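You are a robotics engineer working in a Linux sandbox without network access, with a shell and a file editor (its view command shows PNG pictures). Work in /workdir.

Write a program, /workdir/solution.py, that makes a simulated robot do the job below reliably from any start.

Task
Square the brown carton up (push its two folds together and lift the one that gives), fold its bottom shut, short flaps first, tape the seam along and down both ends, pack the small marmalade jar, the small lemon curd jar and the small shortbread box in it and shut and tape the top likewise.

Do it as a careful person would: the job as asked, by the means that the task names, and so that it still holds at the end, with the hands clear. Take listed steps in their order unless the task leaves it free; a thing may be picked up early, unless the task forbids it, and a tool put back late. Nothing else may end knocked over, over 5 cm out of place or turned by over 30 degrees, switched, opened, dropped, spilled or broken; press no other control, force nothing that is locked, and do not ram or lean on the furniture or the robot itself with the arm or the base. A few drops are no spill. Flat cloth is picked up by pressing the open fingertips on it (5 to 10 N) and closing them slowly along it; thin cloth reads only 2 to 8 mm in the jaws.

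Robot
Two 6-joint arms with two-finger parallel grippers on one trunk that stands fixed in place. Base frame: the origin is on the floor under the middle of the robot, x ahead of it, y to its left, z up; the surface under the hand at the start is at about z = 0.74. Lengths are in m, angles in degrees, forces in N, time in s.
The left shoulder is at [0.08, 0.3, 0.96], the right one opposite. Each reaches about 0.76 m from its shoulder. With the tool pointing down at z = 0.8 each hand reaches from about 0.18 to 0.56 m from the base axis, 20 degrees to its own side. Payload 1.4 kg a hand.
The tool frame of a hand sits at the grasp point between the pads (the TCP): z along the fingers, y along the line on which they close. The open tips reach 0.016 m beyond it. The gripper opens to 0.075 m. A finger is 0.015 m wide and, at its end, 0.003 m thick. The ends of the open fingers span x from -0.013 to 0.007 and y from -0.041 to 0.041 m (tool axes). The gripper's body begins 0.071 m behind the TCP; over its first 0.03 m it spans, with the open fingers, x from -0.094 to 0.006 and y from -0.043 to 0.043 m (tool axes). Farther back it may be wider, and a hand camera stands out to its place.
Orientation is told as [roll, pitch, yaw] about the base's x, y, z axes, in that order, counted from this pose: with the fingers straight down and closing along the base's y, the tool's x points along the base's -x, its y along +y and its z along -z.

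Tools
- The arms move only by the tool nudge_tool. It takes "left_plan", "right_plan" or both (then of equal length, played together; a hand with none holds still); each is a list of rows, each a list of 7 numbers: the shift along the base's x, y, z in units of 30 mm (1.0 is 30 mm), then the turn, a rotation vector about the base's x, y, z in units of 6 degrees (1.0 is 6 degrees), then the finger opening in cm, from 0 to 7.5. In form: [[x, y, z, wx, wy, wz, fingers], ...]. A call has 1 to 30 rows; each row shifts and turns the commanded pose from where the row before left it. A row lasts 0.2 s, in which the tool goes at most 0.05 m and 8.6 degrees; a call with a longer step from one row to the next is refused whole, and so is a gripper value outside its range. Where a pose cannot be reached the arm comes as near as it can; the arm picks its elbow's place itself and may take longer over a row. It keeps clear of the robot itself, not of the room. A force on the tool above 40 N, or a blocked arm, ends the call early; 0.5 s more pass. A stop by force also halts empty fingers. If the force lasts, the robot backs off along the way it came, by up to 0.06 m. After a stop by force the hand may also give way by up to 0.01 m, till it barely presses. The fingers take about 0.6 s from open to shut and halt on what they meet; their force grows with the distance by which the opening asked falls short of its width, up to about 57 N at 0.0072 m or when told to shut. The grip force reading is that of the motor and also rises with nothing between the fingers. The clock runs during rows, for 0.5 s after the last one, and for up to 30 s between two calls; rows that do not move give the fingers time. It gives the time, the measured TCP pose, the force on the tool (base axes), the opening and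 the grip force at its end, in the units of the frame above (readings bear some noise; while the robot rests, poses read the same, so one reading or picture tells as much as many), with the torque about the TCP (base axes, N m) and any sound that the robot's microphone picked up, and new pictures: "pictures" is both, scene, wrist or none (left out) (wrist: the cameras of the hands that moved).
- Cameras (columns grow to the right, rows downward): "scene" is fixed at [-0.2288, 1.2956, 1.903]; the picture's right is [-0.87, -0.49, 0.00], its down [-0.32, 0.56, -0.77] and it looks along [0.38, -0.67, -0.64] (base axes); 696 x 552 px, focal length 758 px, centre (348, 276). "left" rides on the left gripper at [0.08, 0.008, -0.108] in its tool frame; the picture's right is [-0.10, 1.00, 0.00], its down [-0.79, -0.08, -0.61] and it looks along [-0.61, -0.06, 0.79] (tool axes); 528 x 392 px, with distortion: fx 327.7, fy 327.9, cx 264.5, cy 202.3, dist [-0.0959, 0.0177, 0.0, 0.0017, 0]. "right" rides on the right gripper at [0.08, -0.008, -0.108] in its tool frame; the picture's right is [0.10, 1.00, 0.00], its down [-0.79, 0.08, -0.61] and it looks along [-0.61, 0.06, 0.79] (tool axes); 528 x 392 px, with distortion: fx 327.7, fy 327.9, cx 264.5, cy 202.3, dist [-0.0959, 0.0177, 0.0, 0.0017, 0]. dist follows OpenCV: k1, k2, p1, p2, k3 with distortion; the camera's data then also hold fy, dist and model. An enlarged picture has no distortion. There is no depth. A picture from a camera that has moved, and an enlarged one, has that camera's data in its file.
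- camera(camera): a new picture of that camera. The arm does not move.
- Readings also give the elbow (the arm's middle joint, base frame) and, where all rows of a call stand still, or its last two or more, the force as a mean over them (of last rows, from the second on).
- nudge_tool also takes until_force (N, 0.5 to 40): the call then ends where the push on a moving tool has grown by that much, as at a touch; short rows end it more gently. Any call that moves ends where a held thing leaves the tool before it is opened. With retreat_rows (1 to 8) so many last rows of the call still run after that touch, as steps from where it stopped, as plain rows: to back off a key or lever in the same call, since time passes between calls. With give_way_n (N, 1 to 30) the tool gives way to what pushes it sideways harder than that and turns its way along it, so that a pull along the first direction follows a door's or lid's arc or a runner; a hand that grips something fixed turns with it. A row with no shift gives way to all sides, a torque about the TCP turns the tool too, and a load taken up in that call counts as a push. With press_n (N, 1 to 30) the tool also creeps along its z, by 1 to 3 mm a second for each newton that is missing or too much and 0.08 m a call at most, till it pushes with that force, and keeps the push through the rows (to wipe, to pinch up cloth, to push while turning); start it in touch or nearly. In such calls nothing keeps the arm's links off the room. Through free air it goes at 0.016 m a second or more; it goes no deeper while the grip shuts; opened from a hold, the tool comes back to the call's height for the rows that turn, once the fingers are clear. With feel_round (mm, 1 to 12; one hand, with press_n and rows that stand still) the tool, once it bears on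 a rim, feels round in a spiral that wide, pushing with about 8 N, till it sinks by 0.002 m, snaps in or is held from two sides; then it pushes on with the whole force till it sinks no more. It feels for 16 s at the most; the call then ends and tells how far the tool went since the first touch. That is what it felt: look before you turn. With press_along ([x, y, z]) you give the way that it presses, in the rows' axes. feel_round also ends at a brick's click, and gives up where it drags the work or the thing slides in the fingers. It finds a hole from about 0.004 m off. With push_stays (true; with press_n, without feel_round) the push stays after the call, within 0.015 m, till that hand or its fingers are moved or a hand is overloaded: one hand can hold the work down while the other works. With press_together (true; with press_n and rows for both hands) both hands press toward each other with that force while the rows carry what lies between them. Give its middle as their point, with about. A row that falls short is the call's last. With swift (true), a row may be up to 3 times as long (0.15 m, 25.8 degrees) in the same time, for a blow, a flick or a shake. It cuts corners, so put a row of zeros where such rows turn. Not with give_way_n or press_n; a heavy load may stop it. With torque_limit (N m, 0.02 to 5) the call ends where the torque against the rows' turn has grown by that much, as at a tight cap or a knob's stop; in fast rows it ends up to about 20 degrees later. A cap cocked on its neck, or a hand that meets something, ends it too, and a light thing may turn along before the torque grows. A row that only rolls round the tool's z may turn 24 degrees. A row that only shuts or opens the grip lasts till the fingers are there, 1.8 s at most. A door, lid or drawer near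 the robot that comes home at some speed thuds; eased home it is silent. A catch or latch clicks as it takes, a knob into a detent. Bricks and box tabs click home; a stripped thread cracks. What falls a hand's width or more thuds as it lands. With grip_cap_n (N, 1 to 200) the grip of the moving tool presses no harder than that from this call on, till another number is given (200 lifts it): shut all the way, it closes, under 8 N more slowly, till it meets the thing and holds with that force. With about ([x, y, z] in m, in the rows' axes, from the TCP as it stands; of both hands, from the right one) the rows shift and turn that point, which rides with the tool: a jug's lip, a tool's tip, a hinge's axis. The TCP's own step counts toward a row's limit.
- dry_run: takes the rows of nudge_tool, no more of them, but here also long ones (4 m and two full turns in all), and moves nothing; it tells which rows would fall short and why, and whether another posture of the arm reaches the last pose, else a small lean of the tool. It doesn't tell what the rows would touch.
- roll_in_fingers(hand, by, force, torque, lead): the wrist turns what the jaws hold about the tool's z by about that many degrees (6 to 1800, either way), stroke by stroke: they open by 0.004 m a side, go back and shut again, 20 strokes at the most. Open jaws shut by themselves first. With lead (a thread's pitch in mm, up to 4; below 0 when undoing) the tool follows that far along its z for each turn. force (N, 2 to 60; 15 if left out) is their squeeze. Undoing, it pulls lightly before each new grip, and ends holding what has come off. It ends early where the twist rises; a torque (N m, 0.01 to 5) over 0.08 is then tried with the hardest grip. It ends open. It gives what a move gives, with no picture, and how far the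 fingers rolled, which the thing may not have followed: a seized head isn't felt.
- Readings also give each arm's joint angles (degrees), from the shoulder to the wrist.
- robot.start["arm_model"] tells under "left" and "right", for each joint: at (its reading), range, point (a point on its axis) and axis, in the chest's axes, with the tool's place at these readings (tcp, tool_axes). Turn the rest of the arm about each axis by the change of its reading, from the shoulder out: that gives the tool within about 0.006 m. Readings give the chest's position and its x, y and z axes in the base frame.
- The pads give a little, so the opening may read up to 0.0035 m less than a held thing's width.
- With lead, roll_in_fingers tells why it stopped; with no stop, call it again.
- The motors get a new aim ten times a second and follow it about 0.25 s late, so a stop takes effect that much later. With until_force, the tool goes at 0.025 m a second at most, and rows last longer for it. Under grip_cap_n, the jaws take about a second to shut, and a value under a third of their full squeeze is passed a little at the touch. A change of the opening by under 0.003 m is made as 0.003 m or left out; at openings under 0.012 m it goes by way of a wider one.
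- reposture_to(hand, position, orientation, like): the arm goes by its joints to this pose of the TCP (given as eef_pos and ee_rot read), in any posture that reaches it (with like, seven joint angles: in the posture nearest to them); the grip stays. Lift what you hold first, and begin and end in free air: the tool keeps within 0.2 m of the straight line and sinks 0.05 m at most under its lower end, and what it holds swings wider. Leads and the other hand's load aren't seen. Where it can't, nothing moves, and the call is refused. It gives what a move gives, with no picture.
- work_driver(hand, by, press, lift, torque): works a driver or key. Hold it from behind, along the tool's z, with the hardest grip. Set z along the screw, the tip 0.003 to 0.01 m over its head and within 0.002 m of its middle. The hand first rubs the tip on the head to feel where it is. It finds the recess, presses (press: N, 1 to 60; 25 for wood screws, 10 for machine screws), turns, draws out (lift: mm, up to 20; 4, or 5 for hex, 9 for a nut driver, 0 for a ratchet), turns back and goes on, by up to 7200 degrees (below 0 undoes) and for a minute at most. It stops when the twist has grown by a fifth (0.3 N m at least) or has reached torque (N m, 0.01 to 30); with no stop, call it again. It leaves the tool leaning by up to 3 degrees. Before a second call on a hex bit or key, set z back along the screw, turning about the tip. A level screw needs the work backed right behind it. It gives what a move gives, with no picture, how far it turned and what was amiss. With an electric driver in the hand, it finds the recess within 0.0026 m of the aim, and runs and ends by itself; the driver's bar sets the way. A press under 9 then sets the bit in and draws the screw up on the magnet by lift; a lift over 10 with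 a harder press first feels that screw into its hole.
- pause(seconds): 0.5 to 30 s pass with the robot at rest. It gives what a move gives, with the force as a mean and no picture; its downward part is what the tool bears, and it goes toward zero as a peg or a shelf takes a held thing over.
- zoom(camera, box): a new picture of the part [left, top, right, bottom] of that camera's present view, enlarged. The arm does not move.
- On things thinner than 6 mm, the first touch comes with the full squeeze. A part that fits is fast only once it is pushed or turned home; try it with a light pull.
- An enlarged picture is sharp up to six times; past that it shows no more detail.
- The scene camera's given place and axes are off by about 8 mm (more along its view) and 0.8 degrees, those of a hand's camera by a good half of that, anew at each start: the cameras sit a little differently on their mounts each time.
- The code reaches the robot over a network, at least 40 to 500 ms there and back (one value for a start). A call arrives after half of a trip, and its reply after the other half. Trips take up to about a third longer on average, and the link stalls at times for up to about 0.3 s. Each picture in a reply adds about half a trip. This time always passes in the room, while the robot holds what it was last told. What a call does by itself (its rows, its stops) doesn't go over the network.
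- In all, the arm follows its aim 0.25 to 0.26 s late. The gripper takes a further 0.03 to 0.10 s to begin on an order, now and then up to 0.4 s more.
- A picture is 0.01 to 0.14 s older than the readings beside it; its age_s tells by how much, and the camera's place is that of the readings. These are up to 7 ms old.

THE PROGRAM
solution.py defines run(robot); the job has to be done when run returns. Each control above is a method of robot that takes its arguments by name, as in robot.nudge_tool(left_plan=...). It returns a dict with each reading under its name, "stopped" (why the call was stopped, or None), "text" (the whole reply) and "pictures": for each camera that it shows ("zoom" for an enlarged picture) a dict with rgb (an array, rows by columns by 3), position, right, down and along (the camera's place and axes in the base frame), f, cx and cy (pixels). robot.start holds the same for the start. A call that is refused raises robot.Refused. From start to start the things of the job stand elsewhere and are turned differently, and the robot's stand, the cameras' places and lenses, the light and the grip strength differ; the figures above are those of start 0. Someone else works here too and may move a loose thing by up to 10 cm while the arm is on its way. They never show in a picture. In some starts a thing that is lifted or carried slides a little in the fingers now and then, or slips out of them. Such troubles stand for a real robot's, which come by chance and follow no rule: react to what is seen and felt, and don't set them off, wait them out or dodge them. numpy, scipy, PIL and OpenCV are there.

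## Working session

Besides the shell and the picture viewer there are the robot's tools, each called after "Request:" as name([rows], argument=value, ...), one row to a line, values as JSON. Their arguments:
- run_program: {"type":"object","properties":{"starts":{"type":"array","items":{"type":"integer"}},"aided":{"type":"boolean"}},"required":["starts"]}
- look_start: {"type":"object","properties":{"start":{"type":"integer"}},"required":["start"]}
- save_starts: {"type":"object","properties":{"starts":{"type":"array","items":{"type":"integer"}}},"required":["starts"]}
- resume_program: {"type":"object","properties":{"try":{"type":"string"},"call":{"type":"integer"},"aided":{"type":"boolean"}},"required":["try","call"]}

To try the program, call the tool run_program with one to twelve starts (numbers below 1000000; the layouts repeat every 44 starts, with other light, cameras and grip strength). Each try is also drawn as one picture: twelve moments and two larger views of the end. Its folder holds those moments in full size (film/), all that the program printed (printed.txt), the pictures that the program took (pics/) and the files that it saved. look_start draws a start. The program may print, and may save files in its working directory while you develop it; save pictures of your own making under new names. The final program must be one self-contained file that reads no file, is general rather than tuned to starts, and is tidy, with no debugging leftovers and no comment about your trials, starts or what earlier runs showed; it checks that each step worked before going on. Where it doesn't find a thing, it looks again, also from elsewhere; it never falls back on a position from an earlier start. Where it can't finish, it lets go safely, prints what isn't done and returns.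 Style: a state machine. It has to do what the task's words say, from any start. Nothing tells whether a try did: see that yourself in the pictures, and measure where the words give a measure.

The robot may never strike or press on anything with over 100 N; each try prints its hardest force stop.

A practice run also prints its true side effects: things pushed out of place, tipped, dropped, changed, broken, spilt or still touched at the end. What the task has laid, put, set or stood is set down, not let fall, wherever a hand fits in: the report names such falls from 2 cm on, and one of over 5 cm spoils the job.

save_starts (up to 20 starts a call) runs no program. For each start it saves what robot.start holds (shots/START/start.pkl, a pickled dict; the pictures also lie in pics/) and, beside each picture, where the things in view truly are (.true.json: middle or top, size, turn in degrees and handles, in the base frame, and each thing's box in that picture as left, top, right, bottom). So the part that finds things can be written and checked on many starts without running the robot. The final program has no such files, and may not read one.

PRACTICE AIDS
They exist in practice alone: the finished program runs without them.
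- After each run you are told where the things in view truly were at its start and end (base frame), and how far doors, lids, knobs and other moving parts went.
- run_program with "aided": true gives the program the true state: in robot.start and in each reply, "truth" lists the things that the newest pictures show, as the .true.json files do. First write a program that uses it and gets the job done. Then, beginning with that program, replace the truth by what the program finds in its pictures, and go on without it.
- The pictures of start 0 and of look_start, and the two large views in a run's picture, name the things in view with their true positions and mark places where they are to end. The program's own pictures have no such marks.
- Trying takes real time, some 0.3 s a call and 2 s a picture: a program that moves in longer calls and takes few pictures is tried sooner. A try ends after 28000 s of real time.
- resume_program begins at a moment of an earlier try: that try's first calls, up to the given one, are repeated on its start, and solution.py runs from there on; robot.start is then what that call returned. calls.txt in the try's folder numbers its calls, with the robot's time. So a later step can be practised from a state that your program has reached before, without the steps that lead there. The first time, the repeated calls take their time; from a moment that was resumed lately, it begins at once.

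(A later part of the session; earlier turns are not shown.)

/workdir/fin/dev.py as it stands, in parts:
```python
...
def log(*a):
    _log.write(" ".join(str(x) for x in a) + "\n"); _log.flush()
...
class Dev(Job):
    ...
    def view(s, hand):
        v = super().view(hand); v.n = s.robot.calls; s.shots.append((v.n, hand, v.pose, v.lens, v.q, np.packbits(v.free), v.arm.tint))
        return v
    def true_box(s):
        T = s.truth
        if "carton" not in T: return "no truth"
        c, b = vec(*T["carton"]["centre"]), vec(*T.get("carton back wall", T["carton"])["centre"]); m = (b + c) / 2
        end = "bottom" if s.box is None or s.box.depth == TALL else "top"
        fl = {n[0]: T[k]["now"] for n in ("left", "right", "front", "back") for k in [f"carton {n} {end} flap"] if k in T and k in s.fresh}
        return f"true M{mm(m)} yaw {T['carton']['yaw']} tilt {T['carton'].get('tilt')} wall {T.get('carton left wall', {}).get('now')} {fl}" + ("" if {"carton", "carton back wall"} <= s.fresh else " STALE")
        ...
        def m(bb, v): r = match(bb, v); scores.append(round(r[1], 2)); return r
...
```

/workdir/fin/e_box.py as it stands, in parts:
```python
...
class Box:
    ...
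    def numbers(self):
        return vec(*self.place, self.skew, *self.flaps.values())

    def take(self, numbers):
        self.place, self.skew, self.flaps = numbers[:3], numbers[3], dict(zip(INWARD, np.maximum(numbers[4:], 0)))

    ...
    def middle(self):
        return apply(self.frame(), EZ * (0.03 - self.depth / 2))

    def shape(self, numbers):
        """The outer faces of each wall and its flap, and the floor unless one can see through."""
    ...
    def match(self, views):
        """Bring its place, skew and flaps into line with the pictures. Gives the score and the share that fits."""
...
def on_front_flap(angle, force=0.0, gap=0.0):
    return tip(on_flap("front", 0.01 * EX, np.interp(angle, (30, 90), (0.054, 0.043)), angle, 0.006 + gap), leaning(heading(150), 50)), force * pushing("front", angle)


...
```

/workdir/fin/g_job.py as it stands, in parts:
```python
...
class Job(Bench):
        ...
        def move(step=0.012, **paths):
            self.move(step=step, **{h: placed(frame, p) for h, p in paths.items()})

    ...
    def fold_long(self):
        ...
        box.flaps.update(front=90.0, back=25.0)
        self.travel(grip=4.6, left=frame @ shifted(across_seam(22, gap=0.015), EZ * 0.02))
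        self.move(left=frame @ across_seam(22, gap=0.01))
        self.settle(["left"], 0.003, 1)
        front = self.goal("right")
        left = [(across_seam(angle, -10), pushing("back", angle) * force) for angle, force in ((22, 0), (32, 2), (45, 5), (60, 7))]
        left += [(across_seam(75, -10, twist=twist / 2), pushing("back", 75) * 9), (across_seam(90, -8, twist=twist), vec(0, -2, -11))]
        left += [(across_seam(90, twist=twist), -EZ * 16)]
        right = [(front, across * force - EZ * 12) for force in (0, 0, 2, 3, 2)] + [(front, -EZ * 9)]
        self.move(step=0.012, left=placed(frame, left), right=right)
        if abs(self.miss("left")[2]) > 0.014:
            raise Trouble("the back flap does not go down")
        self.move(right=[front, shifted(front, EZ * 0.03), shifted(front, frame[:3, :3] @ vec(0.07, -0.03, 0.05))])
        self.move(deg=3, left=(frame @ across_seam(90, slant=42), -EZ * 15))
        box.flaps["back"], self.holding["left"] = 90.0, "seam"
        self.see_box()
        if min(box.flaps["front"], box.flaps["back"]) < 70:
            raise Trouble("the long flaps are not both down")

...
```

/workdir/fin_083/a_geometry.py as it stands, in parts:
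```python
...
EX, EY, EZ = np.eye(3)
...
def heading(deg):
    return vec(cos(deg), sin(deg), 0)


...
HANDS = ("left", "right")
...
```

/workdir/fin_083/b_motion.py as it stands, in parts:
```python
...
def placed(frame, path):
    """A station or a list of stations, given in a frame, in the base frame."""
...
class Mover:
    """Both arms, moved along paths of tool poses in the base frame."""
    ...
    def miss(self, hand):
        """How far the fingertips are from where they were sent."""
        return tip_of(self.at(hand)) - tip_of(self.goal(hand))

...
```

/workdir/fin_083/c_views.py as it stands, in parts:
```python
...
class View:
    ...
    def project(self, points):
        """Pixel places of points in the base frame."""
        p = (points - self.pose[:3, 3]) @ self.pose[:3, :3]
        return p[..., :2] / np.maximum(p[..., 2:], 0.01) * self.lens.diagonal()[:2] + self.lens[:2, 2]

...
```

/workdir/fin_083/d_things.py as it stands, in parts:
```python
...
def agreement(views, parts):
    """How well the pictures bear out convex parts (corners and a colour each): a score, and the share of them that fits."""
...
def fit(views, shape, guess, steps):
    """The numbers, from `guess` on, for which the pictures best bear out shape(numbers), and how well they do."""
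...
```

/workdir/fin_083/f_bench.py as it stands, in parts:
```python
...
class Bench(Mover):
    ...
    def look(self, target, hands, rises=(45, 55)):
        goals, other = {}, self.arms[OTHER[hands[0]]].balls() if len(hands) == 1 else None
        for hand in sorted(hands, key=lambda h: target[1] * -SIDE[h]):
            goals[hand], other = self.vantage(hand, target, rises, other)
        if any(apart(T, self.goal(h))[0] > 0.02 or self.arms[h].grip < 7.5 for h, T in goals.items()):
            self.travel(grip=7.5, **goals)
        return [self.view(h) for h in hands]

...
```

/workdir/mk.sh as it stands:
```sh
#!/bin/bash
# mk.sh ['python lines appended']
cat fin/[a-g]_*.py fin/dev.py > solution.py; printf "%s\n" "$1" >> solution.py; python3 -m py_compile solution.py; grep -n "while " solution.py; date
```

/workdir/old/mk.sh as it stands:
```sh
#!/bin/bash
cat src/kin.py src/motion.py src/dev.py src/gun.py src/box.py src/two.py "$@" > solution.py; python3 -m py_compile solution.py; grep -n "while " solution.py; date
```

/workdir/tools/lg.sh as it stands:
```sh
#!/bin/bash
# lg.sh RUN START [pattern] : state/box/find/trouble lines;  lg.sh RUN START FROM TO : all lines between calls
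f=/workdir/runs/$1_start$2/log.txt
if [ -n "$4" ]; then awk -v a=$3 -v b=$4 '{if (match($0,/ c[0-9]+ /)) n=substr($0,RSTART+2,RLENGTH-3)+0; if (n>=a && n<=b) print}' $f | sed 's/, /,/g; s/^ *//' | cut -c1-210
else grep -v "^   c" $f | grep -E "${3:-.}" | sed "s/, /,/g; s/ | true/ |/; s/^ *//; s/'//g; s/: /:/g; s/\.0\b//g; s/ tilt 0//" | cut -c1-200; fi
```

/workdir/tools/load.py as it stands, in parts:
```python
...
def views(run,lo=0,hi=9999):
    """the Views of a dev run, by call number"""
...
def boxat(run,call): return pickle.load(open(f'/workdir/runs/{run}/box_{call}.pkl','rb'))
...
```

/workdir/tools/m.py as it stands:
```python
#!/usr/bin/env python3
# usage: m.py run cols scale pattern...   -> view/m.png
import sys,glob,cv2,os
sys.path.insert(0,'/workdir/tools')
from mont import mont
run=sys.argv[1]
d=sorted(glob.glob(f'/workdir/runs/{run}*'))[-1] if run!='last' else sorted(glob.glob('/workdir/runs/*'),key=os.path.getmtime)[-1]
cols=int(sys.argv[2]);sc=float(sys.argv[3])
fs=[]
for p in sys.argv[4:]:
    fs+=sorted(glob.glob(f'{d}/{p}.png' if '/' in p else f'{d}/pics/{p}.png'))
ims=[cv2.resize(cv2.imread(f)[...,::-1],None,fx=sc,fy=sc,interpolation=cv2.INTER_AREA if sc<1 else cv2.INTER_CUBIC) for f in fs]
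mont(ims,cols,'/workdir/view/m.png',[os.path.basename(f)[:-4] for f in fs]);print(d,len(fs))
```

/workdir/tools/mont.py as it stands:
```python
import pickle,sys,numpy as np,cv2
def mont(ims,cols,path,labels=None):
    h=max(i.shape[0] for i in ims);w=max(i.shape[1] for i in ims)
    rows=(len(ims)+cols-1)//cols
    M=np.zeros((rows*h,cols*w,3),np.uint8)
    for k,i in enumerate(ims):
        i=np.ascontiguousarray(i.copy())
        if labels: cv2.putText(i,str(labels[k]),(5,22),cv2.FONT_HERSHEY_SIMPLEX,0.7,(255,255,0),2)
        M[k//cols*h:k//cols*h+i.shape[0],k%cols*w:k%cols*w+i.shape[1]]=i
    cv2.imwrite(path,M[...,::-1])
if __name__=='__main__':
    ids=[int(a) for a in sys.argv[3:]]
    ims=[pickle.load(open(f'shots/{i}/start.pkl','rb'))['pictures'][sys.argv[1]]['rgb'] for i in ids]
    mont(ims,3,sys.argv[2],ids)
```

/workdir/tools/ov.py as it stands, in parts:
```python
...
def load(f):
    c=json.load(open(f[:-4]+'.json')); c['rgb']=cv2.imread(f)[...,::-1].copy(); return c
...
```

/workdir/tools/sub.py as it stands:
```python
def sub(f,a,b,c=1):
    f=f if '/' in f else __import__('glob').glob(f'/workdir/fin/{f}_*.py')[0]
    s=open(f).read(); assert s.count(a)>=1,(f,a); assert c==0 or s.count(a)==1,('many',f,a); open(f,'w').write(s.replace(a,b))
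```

View /workdir/runs/084_start14/film.png

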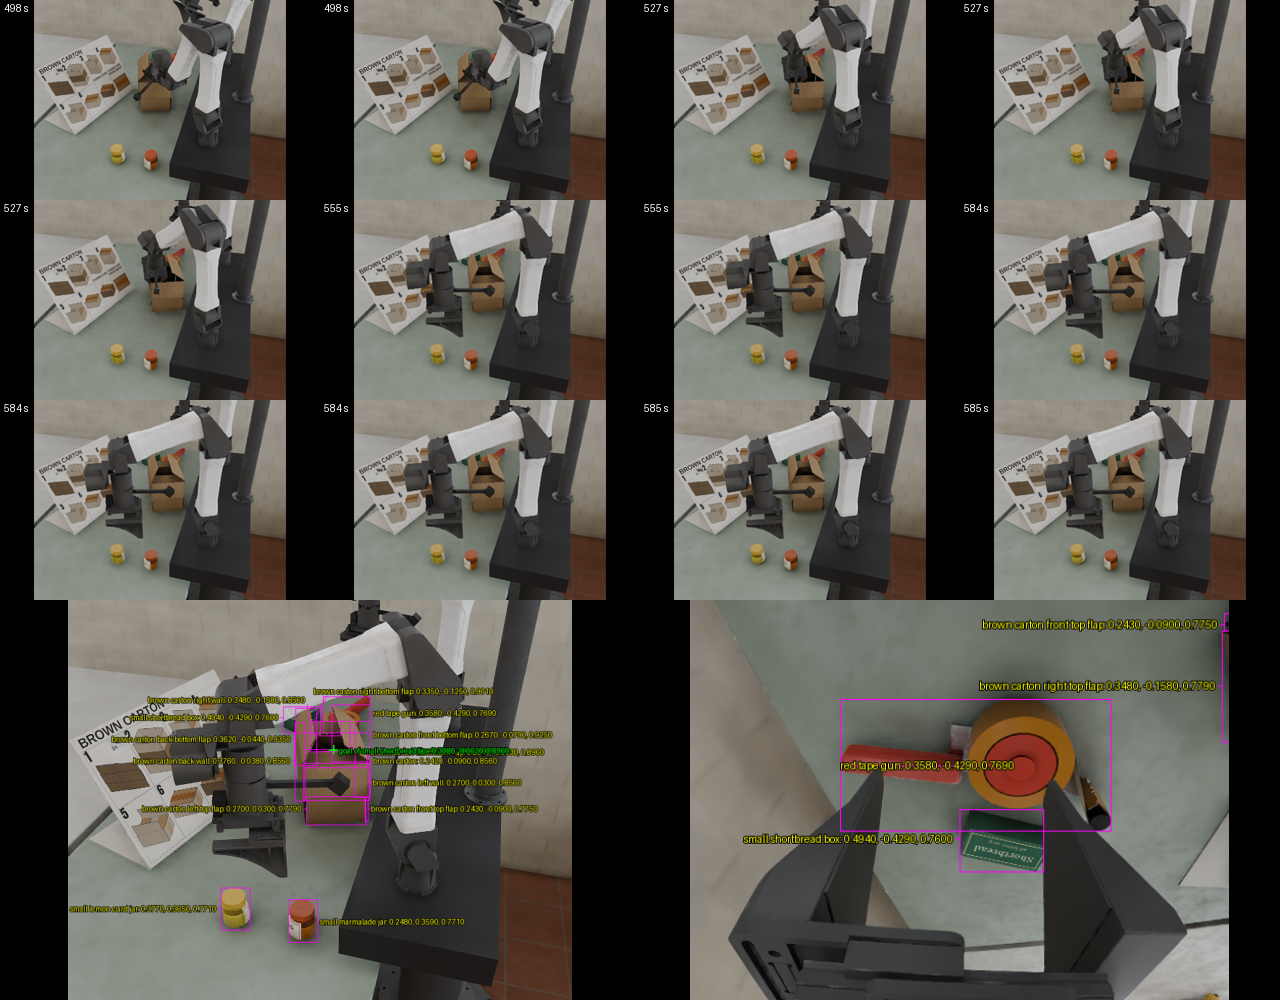

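```bash
cd /workdir && cat exp/l3.py; sed -n '/    def match/,/^def pushing/p' fin/e_box.py; sed -n '/    def see_box/,/    def free_places/p' fin/f_bench.py; sed -n '/    def look/,/    def survey_views/p' fin/f_bench.py; sed -n '/^def fit/,/^def /p' fin/c_views.py
```

```text
RESUME = ("077_start14", 338)
UNTIL = lambda s, name: s.robot.calls > 338
_mv = Mover.move
def _snap(s, tag):
    ims = []
    for h in HANDS:
        r = s.robot.camera(camera=h); ims.append(r["pictures"][h]["rgb"][..., ::-1])
    cv2.imwrite(f"z_{s.robot.calls}_{tag}.png", np.vstack(ims)); log("  SNAP", tag, s.true_box())
def _move(s, *a, **k):
    who = sys._getframe(1).f_code.co_name
    if who == "fold_long" and isinstance(k.get("left"), list) and len(k["left"]) == 7 and len(k.get("right", ())) == 6:
        _snap(s, "pre")
        for i in range(7):
            _mv(s, step=0.012, left=k["left"][i], right=k["right"][min(i, 5)]); _snap(s, f"s{i}")
    else:
        _mv(s, *a, **k)
        if who == "fold_long" and "right" in k: _snap(s, "m")
Mover.move = _move
    def match(self, views):
        """Bring its place, skew and flaps into line with the pictures. Gives the score and the share that fits."""
        numbers, _ = fit(views, self.shape, self.numbers(), (0.025, 0.025, 10, 0, 0, 0, 0, 0))
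        if self.strips:
            numbers[4:] = 90
        elif not self.lying:
            for i, expected in zip(range(4, 8), self.flaps.values()):
                trials = [np.where(np.arange(8) == i, angle, numbers) for angle in (expected, *range(0, 101, 8))]
                numbers = max(trials, key=lambda trial: agreement(views, self.shape(trial))[0] - 4 * abs(trial[i] - expected))
        numbers, score = fit(views, self.shape, numbers, (0.008, 0.008, 4, 1, 0, 0, 0, 0) if self.strips else (0.008, 0.008, 4, 5, 6, 6, 6, 6))
        self.take(numbers)
        return score


# ---------------------------------------------------------------- how the hands meet the carton, in its frame


def pushing(side, angle):
    def see_box(self):
        """Find the squared carton with the free hands' cameras; where it is not as expected, try other places and postures."""
        box, hands = self.box, self.free_hands()
        expected = box.numbers()
        views = self.look(box.middle(), hands)
        score = box.match(views)
        if score[1] < 0.75 or norm(box.place[:2] - expected[:2]) > 0.04:
            views += self.look(box.middle(), hands, (60, 33))
            found = []
            for box.lying, turn in itertools.product((box.lying, not box.lying), range(0, 360, 45)):
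                numbers, score = fit(views, box.shape, expected + turn * np.eye(8)[2], (0.04, 0.04, 15, 0, 0, 0, 0, 0))
                found.append((score[0] * (1 - abs(wrap(numbers[2] - expected[2])) / 6000), box.lying, numbers))
            _, box.lying, numbers = max(found, key=lambda entry: entry[0])
            box.take(numbers)
            score = box.match(views)
        if score[1] < 0.6:
            box.take(expected)
            raise Trouble("the carton is not seen")
        return views

    # Taking and setting down

    def free_places(self, thing, blocks, turns, cost):
    def look(self, target, hands, rises=(45, 55)):
        goals, other = {}, self.arms[OTHER[hands[0]]].balls() if len(hands) == 1 else None
        for hand in sorted(hands, key=lambda h: target[1] * -SIDE[h]):
            goals[hand], other = self.vantage(hand, target, rises, other)
        if any(apart(T, self.goal(h))[0] > 0.02 or self.arms[h].grip < 7.5 for h, T in goals.items()):
            self.travel(grip=7.5, **goals)
        return [self.view(h) for h in hands]

    def survey_views(self, shift=0 * EZ):
```

```bash
cd /workdir && cat > exp/l4.py <<'E'
RESUME = ("077_start14", 338)
UNTIL = lambda s, name: s.robot.calls > 338
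_mv = Mover.move
def _snap(s, tag):
    ims = []
    for h in HANDS:
        v = s.view(h); im = v.rgb[..., ::-1].astype(np.uint8).copy()
        b = copy.deepcopy(s.box)
        for face, _ in b.shape(b.numbers()):
            p = v.project(face[[0, 1, 3, 2]]) if hasattr(v, "project") else None
            if p is not None: cv2.polylines(im, [np.round(np.asarray(p[0] if isinstance(p, tuple) else p)[:, :2]).astype(np.int32)], True, (0, 255, 0), 1)
        ims.append(im)
    cv2.imwrite(f"z_{s.robot.calls}_{tag}.png", np.vstack(ims)); log("  SNAP", tag, s.true_box())
def _move(s, *a, **k):
    who = sys._getframe(1).f_code.co_name
    if who == "fold_long" and isinstance(k.get("left"), list) and len(k["left"]) == 7 and len(k.get("right", ())) == 6:
        _snap(s, "pre")
        for i in ((0, 1, 2), (3,), (4,), (5, 6)):
            _mv(s, step=0.012, left=[k["left"][j] for j in i], right=[k["right"][min(j, 5)] for j in i]); _snap(s, f"s{i[-1]}")
        raise Stop
    else:
        _mv(s, *a, **k)
Mover.move = _move
E
sed -n '/^class View/,/^def /p' fin/c_views.py | head -60; ./mk.sh "$(cat exp/l4.py)"
```

```text
class View:
    """A picture from a hand's camera, freed of distortion, with where it was taken and which part of it the arms leave free."""

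    def __init__(self, arm, other, shot):
        self.arm = arm
        self.lens = np.array([[shot["f"], 0, shot["cx"] - 0.5], [0, shot.get("fy", shot["f"]), shot["cy"] - 0.5], [0, 0, 1]])
        self.rgb = cv2.undistort(shot["rgb"], self.lens, np.array(shot.get("dist", [0] * 5), float))
        read = arm.joints(camera_pose(shot) @ inv(arm.mount))
        self.q = read + arm.slack(read)
        self.locate()
        self.maps, self.free = {}, np.ones(self.rgb.shape[:2], np.uint8)
        for centres, radii in (arm.balls(self.q + arm.offset), other.balls()):
            depths = (centres - self.pose[:3, 3]) @ self.pose[:3, 2]
            for centre, pixel, radius, depth in zip(centres, self.project(centres), radii, depths):
                size = shot["f"] * (radius + 0.003) * norm(centre - self.pose[:3, 3]) / depth ** 2
                if depth > 2.2 * radius and size < 150:
                    cv2.circle(self.free, (int(pixel[0]), int(pixel[1])), int(size), 0, -1)
        self.free[230:] = cv2.erode(self.free, np.ones((1, 25)))[230:]
        self.free[-60:] = 0

    def locate(self):
        self.pose = tool_pose(self.arm.hand, self.q + self.arm.offset) @ self.arm.mount @ self.arm.mount_error

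    def project(self, points):
        """Pixel places of points in the base frame."""
        p = (points - self.pose[:3, 3]) @ self.pose[:3, :3]
        return p[..., :2] / np.maximum(p[..., 2:], 0.01) * self.lens.diagonal()[:2] + self.lens[:2, 2]

    def rays(self, pixels):
        """Directions through pixels, in the camera's axes."""
        return np.concatenate([(pixels - self.lens[:2, 2]) / self.lens.diagonal()[:2], np.ones_like(pixels[..., :1])], -1)

    def sample(self, image, points):
        """What an image of this picture's size holds where the points are seen; zero where they are not."""
        return cv2.remap(np.float32(image), np.float32(self.project(points)), None, cv2.INTER_NEAREST)

    def hues(self):
        """Red against green and blue against green, the table's tint taken off."""
        light = np.log(cv2.GaussianBlur(np.float32(self.rgb), None, 0.8) + 4)
        return light[..., [0, 2]] - light[..., [1]] - self.arm.tint

    def evidence(self, colour):
        """For each pixel, from -1 to 1, how much it speaks for a colour or for an edge."""
        if colour not in self.maps:
            if colour == "edge":
                light = np.log(cv2.GaussianBlur(np.float32(self.rgb), None, 1.0) + 10)
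                score = np.tanh(norm(np.gradient(light, axis=(0, 1)), axis=0).max(-1) / 0.05) - 0.3
            elif colour == "no table":
                score = -self.evidence("table")
            else:
                low, high, soft, least = COLOURS[colour]
                hues = self.hues()
                score = np.clip(np.minimum(hues - low, high - hues).min(-1) / soft, least, 1)
            self.maps[colour] = np.float32(score * self.free)
        return self.maps[colour]


def shared_spots(views):
885:    It is TALL while it stands on its unfolded top flaps and LOW once its bottom is shut. Lying, it has its back wall uppermost.
1757:        """Lay a strip up the right end and along the seam while the left hand holds the carton, and cut it beyond the left end."""
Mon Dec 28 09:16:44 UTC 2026
```

Request:
resume_program(try="077_start14", call=338, aided=true)

```text
start 14: the program ran to its end; ended at 517 s after 23 calls; force stops 0; side effects: gr carton back is still touched; gr carton left bottom is still touched; gr carton right bottom is still touched; gr carton front bottom is still touched; picture: runs/085_start14/film.png
truly, at the start (base frame, m): brown carton middle [0.282, 0.063, 0.742], turned -118.0 degrees; small marmalade jar middle [0.257, 0.288, 0.771], turned 12.0 degrees; brown carton inside top [0.247, 0.082, 0.813], turned -118.0 degrees; small lemon curd jar middle [0.375, 0.282, 0.771], turned -25.0 degrees; small shortbread box middle [0.47, -0.231, 0.76], turned -174.0 degrees; brown carton back wall middle [0.216, -0.06, 0.751], turned to 178.0 degrees (shut 90.0, open 0.0); brown carton back top flap middle [0.287, -0.099, 0.751], turned to 0.0 degrees (shut 90.0, open 0.0); brown carton front top flap middle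 [0.354, 0.024, 0.742], turned to 0.0 degrees (shut 90.0, open 0.0); brown carton left wall middle [0.296, 0.089, 0.748], turned to 2.0 degrees (shut 90.0, open 0.0); brown carton back bottom flap middle [0.144, -0.022, 0.751], turned to 0.0 degrees (shut 90.0, open 0.0); brown carton left top flap middle [0.364, 0.052, 0.748], turned to 0.0 degrees (shut 90.0, open 0.0); brown carton front bottom flap middle [0.21, 0.101, 0.742], turned to 0.0 degrees (shut 90.0, open 0.0); brown carton left bottom flap middle [0.228, 0.126, 0.748], turned to 0.0 degrees (shut 90.0, open 0.0); carton leaflet middle [0.61, 0.063, 0.873], turned -107.0 degrees; red tape gun middle [0.426, -0.386, 0.769], turned 9.0 degrees
truly, at the end (base frame, m): brown carton middle [0.254, -0.099, 0.856], turned -66.0 degrees; small marmalade jar middle [0.248, 0.359, 0.771], turned 103.0 degrees; brown carton inside top [0.32, -0.071, 0.896], turned -66.0 degrees; small lemon curd jar middle [0.377, 0.365, 0.771], turned -26.0 degrees; small shortbread box middle [0.494, -0.429, 0.76], turned -119.0 degrees; brown carton right bottom flap middle [0.349, -0.134, 0.898], turned to 90.8 degrees (shut 90.0, open 0.0); brown carton front bottom flap middle [0.287, -0.085, 0.901], turned to 90.4 degrees (shut 90.0, open 0.0); brown carton back bottom flap middle [0.374, -0.054, 0.934], turned to 25.0 degrees (shut 90.0, open 0.0); brown carton left bottom flap middle [0.29, -0.005, 0.875], turned to 130.9 degrees (shut 90.0, open 0.0); brown carton left wall middle [0.281, 0.02, 0.856], turned to 87.2 degrees (shut 90.0, open 0.0); brown carton back wall middle [0.388, -0.048, 0.856], turned to 92.8 degrees (shut 90.0, open 0.0); brown carton right wall middle [0.362, -0.167, 0.856], turned to 87.2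 degrees (shut 90.0, open 0.0); brown carton left top flap middle [0.281, 0.02, 0.779], turned to 0.0 degrees (shut 90.0, open 0.0); brown carton back top flap middle [0.388, -0.048, 0.775], turned to 0.6 degrees (shut 90.0, open 0.0); brown carton right top flap middle [0.362, -0.167, 0.779], turned to -0.2 degrees (shut 90.0, open 0.0); brown carton front top flap middle [0.259, -0.097, 0.775], turned to 7.5 degrees (shut 90.0, open 0.0)
truly, parts that move: brown carton back wall turns from 90 (shut) to 0 (open) degrees: 178 at the start, 92.4 to 178 on the way, 92.8 at the end; brown carton back top flap turns from 90 (shut) to 0 (open) degrees: 0 at the start, -0.2 to 7.6 on the way, 0.6 at the end; brown carton front top flap turns from 90 (shut) to 0 (open) degrees: 0 at the start, -0.5 to 7.5 on the way, 7.5 at the end; brown carton left wall turns from 90 (shut) to 0 (open) degrees: 2 at the start, 2 to 87.6 on the way, 87.2 at the end; brown carton back bottom flap turns from 90 (shut) to 0 (open) degrees: 0 at the start, 0 to 49.6 on the way, 25 at the end; brown carton left top flap turns from 90 (shut) to 0 (open) degrees: 0 at the start, 0 to 0 on the way, 0 at the end; brown carton front bottom flap turns from 90 (shut) to 0 (open) degrees: 0 at the start, 0 to 90.4 on the way, 90.4 at the end; brown carton left bottom flap turns from 90 (shut) to 0 (open) degrees: 0 at the start, 0 to 131 on the way, 130.9 at the end
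stopped in fold_long
```

```bash
cd /workdir; tools/lg.sh 085 14 338 380 | cut -c1-200; grep SNAP runs/085_start14/log.txt; python3 tools/m.py 085_start14 5 0.52 'z_*' 2>&1 | tail -1
```

```text
== c338 t498 real1 fold_long
c339 t500 _move:2068<travel:562 R[0,-3,-1] a1 f[-1,2,4] w0 
c340 t501 settle:573<travel:566 R[2,0,1] a1 f[-7,-1,-2] w0 
c341 t503 _move:2068<push:1695 L[-6,-2,-3] a2 f[2,-1,8] w3 R[6,1,-3] a1 f[0,1,14] w0 
c342 t505 _move:2068<fold_long:1716 L[-3,-3,-2] a1 f[0,-4,-6] w3 
c343 t505 _move:2068<unpinch:1585 L[-4,-3,-1] a1 f[1,-1,-4] w3 
c344 t507 fingers:577<unpinch:1586 L[-3,-3,-1] a1 f[-1,-2,-4] w30 
c345 t508 _move:2068<fold_long:1718 L[5,0,7] a3 f[5,-3,0] w30 
c346 t510 _move:2068<travel:562 L[-2,-1,1] a1 f[-7,4,-4] w46 
c347 t511 _move:2068<fold_long:1721 L[0,1,-2] a1 f[2,2,4] w46 
SNAP pre true M[362,-56,856] yaw -71.0 tilt 90 wall 87.6 {'l': 93.9,'r': 90.0,'f': 90.4,'b': 22.6}
c350 t513 _move:2065<fold_long:1728 L[-3,0,-2] a1 f[9,1,5] w46 R[10,3,-3] a2 f[-1,0,12] w0 
SNAP s2 true M[355,-58,856] yaw -71.0 tilt 90 wall 87.6 {'l': 93.9,'r': 90.0,'f': 90.4,'b': 36.4}
c353 t514 _move:2065<fold_long:1728 L[-2,1,1] a0 f[8,2,8] w46 R[14,3,-3] a3 f[0,1,12] w0 
SNAP s3 true M[355,-58,856] yaw -71.0 tilt 90 wall 87.6 {'l': 93.9,'r': 90.0,'f': 90.4,'b': 49.6}
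c356 t515 _move:2065<fold_long:1728 L[3,1,-5] a2 f[2,0,9] w46 R[8,-3,-14] a2 f[1,2,8] w0 
SNAP s4 true M[336,-68,856] yaw -69.0 tilt 90 wall 87.3 {'l': 93.9,'r': 90.0,'f': 90.3,'b': 35.6}
c359 t517 _move:2065<fold_long:1728 L[-5,12,-20] a5 f[7,-4,11] w46 R[-3,-6,-19] a2 f[0,1,7] w0 
SNAP s6 true M[321,-74,856] yaw -66.0 tilt 90 wall 87.2 {'l': 131.0,'r': 90.8,'f': 90.4,'b': 25.0}
== end 43
  SNAP pre true M[362, -56, 856] yaw -71.0 tilt 90 wall 87.6 {'l': 93.9, 'r': 90.0, 'f': 90.4, 'b': 22.6}
  SNAP s2 true M[355, -58, 856] yaw -71.0 tilt 90 wall 87.6 {'l': 93.9, 'r': 90.0, 'f': 90.4, 'b': 36.4}
  SNAP s3 true M[355, -58, 856] yaw -71.0 tilt 90 wall 87.6 {'l': 93.9, 'r': 90.0, 'f': 90.4, 'b': 49.6}
  SNAP s4 true M[336, -68, 856] yaw -69.0 tilt 90 wall 87.3 {'l': 93.9, 'r': 90.0, 'f': 90.3, 'b': 35.6}
  SNAP s6 true M[321, -74, 856] yaw -66.0 tilt 90 wall 87.2 {'l': 131.0, 'r': 90.8, 'f': 90.4, 'b': 25.0}
ValueError: max() iterable argument is empty
```

```bash
cd /workdir && ls runs/085_start14 | head -20; python3 - <<'E'
import cv2,glob,numpy as np
fs=sorted(glob.glob('/workdir/runs/085_start14/z_*'))
im=np.hstack([cv2.imread(f) for f in fs]); im=cv2.resize(im,None,fx=.56,fy=.56,interpolation=cv2.INTER_AREA); cv2.imwrite('/workdir/view/m.png',im); print(im.shape)
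E
```

```text
calls.txt
film
film.png
joints.pkl
log.txt
pics
printed.txt
shots.pkl
solution.py
st_338.pkl
z_349_pre.png
z_352_s2.png
z_355_s3.png
z_358_s4.png
z_361_s6.png
(439, 1478, 3)
```

View /workdir/view/m.png

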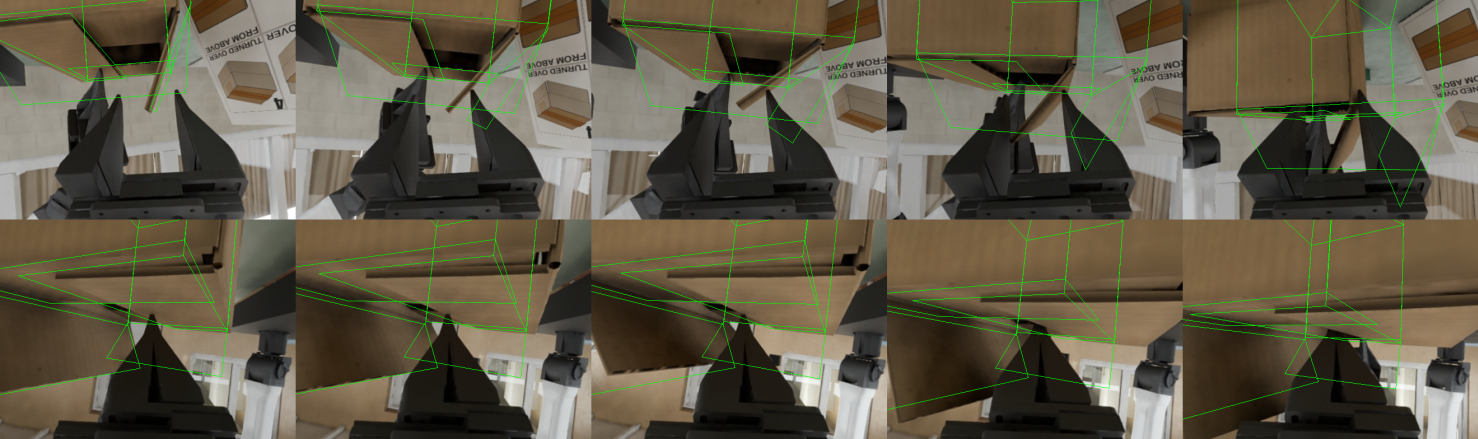

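```bash
cd /workdir && cat > /tmp/e1.py <<'E'
exec(open('/workdir/tools/sub.py').read())
sub('e','np.interp(angle, (30, 90), (0.054, 0.043))','np.interp(angle, (33, 60, 90), (0.054, 0.048, 0.036))')
sub('g','''        right = [(front, across * force - EZ * 12) for force in (0, 0, 2, 3, 2)] + [(front, -EZ * 9)]
        self.move(step=0.012, left=placed(frame, left), right=right)
        if abs(self.miss("left")[2]) > 0.014:
''','''        self.move(step=0.012, left=placed(frame, left), right=[(front, -EZ * force) for force in (12, 12, 12, 12, 12, 9)])
        if abs(self.miss("left")[2]) > 0.014 or self.miss("left") @ across > 0.018:
''')
sub('f','''            views += self.look(box.middle(), hands, (60, 33))
            found = []
''','''            views += self.look(box.middle(), hands, (60, 33))
            near, found = (box.match(views), box.lying, box.numbers()), []
''')
sub('f','''            score = box.match(views)
        if score[1] < 0.6:
''','''            score = box.match(views)
            if score[0] < 1.03 * near[0][0]:
                score, box.lying, numbers = near
                box.take(numbers)
        if score[1] < 0.6:
''')
E
python3 /tmp/e1.py; ./mk.sh; cat > /tmp/t1.py <<'E'
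exec(open('/workdir/tools/load.py').read())
V=views('084_start14',352,354); print([v.n for v in V])
d=boxat('084_start14',354); b=d['box']; e=d['exp']
b.take(e); print(b.match(V[:1]), b.numbers().round(3)); print(b.match(V), b.numbers().round(3))
b.take(np.array([.324,-.058,3,-1,41,35,105,38])); print(b.match(V), b.numbers().round(3))
b.take(np.array([.32,-.06,-68,1,90,86,51,24])); print(b.match(V), b.numbers().round(3))
E
python3 /tmp/t1.py;  ./mk.sh 'RESUME=("077_start14",338); UNTIL=lambda s,n: n=="steer" or s.before'
```

```text
885:    It is TALL while it stands on its unfolded top flaps and LOW once its bottom is shut. Lying, it has its back wall uppermost.
1759:        """Lay a strip up the right end and along the seam while the left hand holds the carton, and cut it beyond the left end."""
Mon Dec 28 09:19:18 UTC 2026
885:    It is TALL while it stands on its unfolded top flaps and LOW once its bottom is shut. Lying, it has its back wall uppermost.
1759:        """Lay a strip up the right end and along the seam while the left hand holds the carton, and cut it beyond the left end."""
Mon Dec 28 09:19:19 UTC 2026Traceback (most recent call last):
  File "/tmp/t1.py", line 2, in <module>
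    V=views('084_start14',352,354); print([v.n for v in V])
                                           ^^^
AttributeError: 'int' object has no attribute 'n'
```

Request:
resume_program(try="077_start14", call=338, aided=true)

```text
start 14: the program ran to its end; ended at 526 s after 13 calls; force stops 0; side effects: none; picture: runs/086_start14/film.png
truly, at the start (base frame, m): brown carton middle [0.282, 0.063, 0.742], turned -118.0 degrees; small marmalade jar middle [0.257, 0.288, 0.771], turned 12.0 degrees; brown carton inside top [0.247, 0.082, 0.813], turned -118.0 degrees; small lemon curd jar middle [0.375, 0.282, 0.771], turned -25.0 degrees; small shortbread box middle [0.47, -0.231, 0.76], turned -174.0 degrees; brown carton back wall middle [0.216, -0.06, 0.751], turned to 178.0 degrees (shut 90.0, open 0.0); brown carton back top flap middle [0.287, -0.099, 0.751], turned to 0.0 degrees (shut 90.0, open 0.0); brown carton front top flap middle [0.354, 0.024, 0.742], turned to 0.0 degrees (shut 90.0, open 0.0); brown carton left wall middle [0.296, 0.089, 0.748], turned to 2.0 degrees (shut 90.0, open 0.0); brown carton back bottom flap middle [0.144, -0.022, 0.751], turned to 0.0 degrees (shut 90.0, open 0.0); brown carton left top flap middle [0.364, 0.052, 0.748], turned to 0.0 degrees (shut 90.0, open 0.0); brown carton front bottom flap middle [0.21, 0.101, 0.742], turned to 0.0 degrees (shut 90.0, open 0.0); brown carton left bottom flap middle [0.228, 0.126, 0.748], turned to 0.0 degrees (shut 90.0, open 0.0); carton leaflet middle [0.61, 0.063, 0.873], turned -107.0 degrees; red tape gun middle [0.426, -0.386, 0.769], turned 9.0 degrees
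truly, at the end (base frame, m): brown carton middle [0.262, -0.091, 0.856], turned -65.0 degrees; small marmalade jar middle [0.248, 0.359, 0.771], turned 103.0 degrees; brown carton inside top [0.327, -0.06, 0.896], turned -65.0 degrees; small lemon curd jar middle [0.377, 0.365, 0.771], turned -26.0 degrees; small shortbread box middle [0.494, -0.429, 0.76], turned -119.0 degrees; red tape gun middle [0.358, -0.429, 0.769], turned 70.0 degrees; brown carton right wall middle [0.371, -0.154, 0.856], turned to 88.6 degrees (shut 90.0, open 0.0); brown carton right bottom flap middle [0.356, -0.122, 0.901], turned to 85.7 degrees (shut 90.0, open 0.0); brown carton front bottom flap middle [0.287, -0.079, 0.925], turned to 50.8 degrees (shut 90.0, open 0.0); brown carton right top flap middle [0.371, -0.154, 0.779], turned to -0.2 degrees (shut 90.0, open 0.0); brown carton front top flap middle [0.263, -0.091, 0.775], turned to 1.6 degrees (shut 90.0, open 0.0); brown carton back bottom flap middle [0.379, -0.039, 0.934], turned to 25.6 degrees (shut 90.0, open 0.0); brown carton left wall middle [0.284, 0.03, 0.856], turned to 88.6 degrees (shut 90.0, open 0.0); brown carton back wall middle [0.393, -0.033, 0.856], turned to 91.4 degrees (shut 90.0, open 0.0); brown carton left bottom flap middle [0.299, -0.002, 0.896], turned to 94.2 degrees (shut 90.0, open 0.0); brown carton left top flap middle [0.284, 0.03, 0.779], turned to 0.0 degrees (shut 90.0, open 0.0)
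truly, parts that move: brown carton back wall turns from 90 (shut) to 0 (open) degrees: 178 at the start, 91 to 178 on the way, 91.4 at the end; brown carton back top flap turns from 90 (shut) to 0 (open) degrees: 0 at the start, -0.3 to 7.6 on the way, 3 at the end; brown carton front top flap turns from 90 (shut) to 0 (open) degrees: 0 at the start, -0.6 to 13.5 on the way, 1.6 at the end; brown carton left wall turns from 90 (shut) to 0 (open) degrees: 2 at the start, 2 to 89 on the way, 88.6 at the end; brown carton back bottom flap turns from 90 (shut) to 0 (open) degrees: 0 at the start, 0 to 43.3 on the way, 25.6 at the end; brown carton left top flap turns from 90 (shut) to 0 (open) degrees: 0 at the start, 0 to 0 on the way, 0 at the end; brown carton front bottom flap turns from 90 (shut) to 0 (open) degrees: 0 at the start, 0 to 90.4 on the way, 50.8 at the end; brown carton left bottom flap turns from 90 (shut) to 0 (open) degrees: 0 at the start, 0 to 105 on the way, 94.2 at the end
fold_long: the back flap does not go down
stopped in take_stock
```

```bash
cd /workdir; tools/lg.sh 086 14 338 390 | grep -E "push:|fold_long|BOX|tape:|TROUBLE" | cut -c1-200
```

```text
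== c338 t498 real1 fold_long
c341 t503 push:1698<fold_front:1706 L[-8,-3,-3] a2 f[3,-1,6] w3 R[9,3,-4] a2 f[3,2,14] w0 
c342 t505 fold_long:1719<<module>:74 L[-4,-3,-2] a1 f[0,-4,-6] w3 
c343 t505 unpinch:1588<fold_long:1720 L[-4,-3,-1] a1 f[0,-1,-6] w3 
c345 t508 fold_long:1721<<module>:74 L[5,0,8] a2 f[6,-4,-1] w30 
c346 t510 travel:562<fold_long:1723 L[-2,-1,0] a1 f[-6,4,-4] w46 
c347 t511 fold_long:1724<<module>:74 L[-1,1,-2] a1 f[2,2,3] w46 
c348 t514 fold_long:1730<<module>:74 L[21,16,-10] a7 f[2,0,12] w46 R[8,4,-4] a2 f[3,2,11] w0 
!! TROUBLE fold_long the back flap does not go down ['fold_long:1732']
```

```bash
cd /workdir && sed -n '/^def agreement/,/^class /p' fin/d_things.py fin/c_views.py | head -70; grep -n "def views" -A12 tools/load.py
```

```text
def agreement(views, parts):
    """How well the pictures bear out convex parts (corners and a colour each): a score, and the share of them that fits."""
    score = fitting = seen = 0
    middles = np.array([corners.mean(0) for corners, _ in parts])
    for view in views:
        pixels = [view.project(corners) for corners, _ in parts]
        low = np.maximum(np.vstack(pixels).min(0) - 2, 0).astype(int)
        high = np.minimum(np.vstack(pixels).max(0) + 3, view.free.shape[::-1]).astype(int)
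        if (high - low).min() < 3:
            continue
        window, drawn = np.s_[low[1]:high[1], low[0]:high[0]], np.zeros((high - low)[::-1], np.uint8)
        for i in np.argsort(-norm(middles - view.pose[:3, 3], axis=1)).tolist():
            cv2.fillConvexPoly(drawn, outline(pixels[i] - low), i + 1, shift=3)
        for colour in {colour for _, colour in parts}:
            inside = cv2.LUT(drawn, np.uint8([0] + [c == colour for _, c in parts] + [0] * (255 - len(parts)))) & view.free[window]
            count = cv2.countNonZero(inside)
            fitting, seen = fitting + count * cv2.mean(view.evidence(colour)[window], inside)[0], seen + count
        border = cv2.morphologyEx(drawn, cv2.MORPH_GRADIENT, np.uint8([[0, 1, 0], [1, 1, 1], [0, 1, 0]]))
        score += cv2.countNonZero(border) * cv2.mean(view.evidence("edge")[window], border)[0]
    return score + fitting, fitting / (seen + 100)


def fit(views, shape, guess, steps):
    """The numbers, from `guess` on, for which the pictures best bear out shape(numbers), and how well they do."""
    best, found = agreement(views, shape(guess)), np.array(guess, float)
    moves = [d * sign for d in np.diag(steps) if d.any() for sign in (1, -1)]
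    for scale in (1, 0.5, 0.25, 0.12, 0.06):
        for _ in range(12):
            before = found
            for d in moves + [None]:
                trial = 2 * found - before if d is None else found + scale * d
                score = agreement(views, shape(trial))
                if score[0] > best[0]:
                    best, found = score, trial
            if found is before:
                break
    return found, best


def from_above(views, colour, height):
    """A map of the table: how much the pictures speak for a colour at this height over each place."""
    points = GRID + EZ * (TABLE + height)
    return sum(v.sample(v.evidence(colour), points) for v in views) / (sum(v.sample(v.free, points) for v in views) + 0.3)


class Thing:
45:def views(run,lo=0,hi=9999):
46-    """the Views of a dev run, by call number"""
47-    d=f'/workdir/runs/{run}'; S=pickle.load(open(d+'/shots.pkl','rb')); fs=sorted((f for f in glob.glob(d+'/pics/*.png') if '/000_' not in f and 'zoom' not in f and 'scene' not in f),key=lambda f:int(os.path.basename(f).split('_')[0]))[-len(S):]
48-    out={}
49-    for (n,h,P,K,q,free,tint_),f in zip(S,fs):
50-        if not lo<=n<=hi: continue
51-        assert h in f; v=View.__new__(View); v.rgb=cv2.undistort(cv2.imread(f)[...,::-1].copy(),K,np.array([-0.0959,0.0177,0,0.0017,0]) if 0 else np.array(_dist(f),float))
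52-        v.pose,v.lens,v.q,v.maps,v.n,v.hand=P,K,q,{},n,h; v.free=np.unpackbits(free).reshape(v.rgb.shape[:2]); v.arm=types.SimpleNamespace(tint=tint_,hand=h); out[n]=v
53-    return out
54-def _dist(f):
55-    j=json.load(open(f[:-4]+'.json')); return j.get('dist') or j['camera']['dist']
56-def job(run,call):
57-    class R: Refused=KeyError
```

```bash
cd /workdir && cat > /tmp/t1.py <<'E'
exec(open('/workdir/tools/load.py').read())
V=views('084_start14',352,354); V=list(V.values()); print([v.n for v in V])
d=boxat('084_start14',354); b=d['box']; e=d['exp']
b.take(e); print(b.match(V[:1]), b.numbers().round(3)); print(b.match(V), b.numbers().round(3))
b.take(np.array([.324,-.058,3,-1,41,35,105,38])); print(b.match(V), b.numbers().round(3))
b.take(np.array([.32,-.06,-68,1,90,86,51,24])); print(b.match(V), b.numbers().round(3))
V=views('085_start14',348,349); print({k:v.hand for k,v in V.items()})
e=e.copy(); e[4:]=(92,90,90,23); ac=heading(e[2]+90)
for v in V.values():
  for ds in np.arange(-.024,.0241,.004):
    n=e.copy(); n[:2]+=ac[:2]*ds
    print(v.hand,round(ds*1000),np.round(agreement([v],b.shape(n)),2))
  t=time.time(); n,s=fit([v],b.shape,e,(.008,.008,0,0,0,0,0,3)); print((n-e).round(3),s,time.time()-t)
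  t=time.time(); n,s=fit([v],b.shape,e,(.008,.008,2,0,0,0,0,3)); print((n-e).round(3),s,time.time()-t)
E
python3 /tmp/t1.py
```

```text
[352, 354]
(34131.92853161681, 0.9728970885818272) [  0.327  -0.053 -68.4     2.2    43.52   44.86   66.22   30.14 ]
(66317.73515796472, 0.9589118902515452) [  0.324  -0.052 -69.48    0.95   39.64   41.14   61.36   30.14 ]
(64358.534551153156, 0.9456183640357565) [  0.324  -0.059   2.4    -1.     41.     34.64  105.42   37.28 ]
(66494.60956299488, 0.9596671984856796) [  0.323  -0.056 -68.52   -0.25   96.     89.5    58.64   28.5  ]
{348: 'left', 349: 'right'}
left -24 [29452.09     0.76]
left -20 [31453.79     0.8 ]
left -16 [33601.84     0.84]
left -12 [36278.93     0.9 ]
left -8 [38261.12     0.94]
left -4 [36729.03     0.91]
left 0 [34491.62     0.86]
left 4 [33879.52     0.84]
left 8 [32055.02     0.78]
left 12 [30601.98     0.72]
left 16 [29225.75     0.68]
left 20 [27726.83     0.63]
left 24 [26062.38     0.57]
[-0.005 -0.008  0.     0.     0.     0.     0.    -0.03 ] (38791.62585841515, 0.9486266616065371) 0.04185080528259277
[-0.008 -0.004 -1.26   0.     0.     0.     0.     0.39 ] (39106.03377365159, 0.9661245509900028) 0.05715060234069824
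right -24 [89738.81     0.75]
right -20 [93649.3      0.81]
right -16 [98338.8     0.9]
right -12 [101313.4       0.96]
right -8 [102219.38      0.99]
right -4 [101319.54      1.  ]
right 0 [99485.78     1.  ]
right 4 [97968.19     1.  ]
right 8 [96303.69     1.  ]
right 12 [94380.6     1. ]
right 16 [92603.51     1.  ]
right 20 [90923.99     1.  ]
right 24 [89268.55     1.  ]
[-0.008  0.001  0.     0.     0.     0.     0.    -4.86 ] (102391.43680987881, 0.9882380762965791) 0.045032501220703125
[-0.008 -0.005 -2.     0.     0.     0.     0.    -2.64 ] (103042.56281622875, 0.9910693094750914) 0.06073117256164551
```

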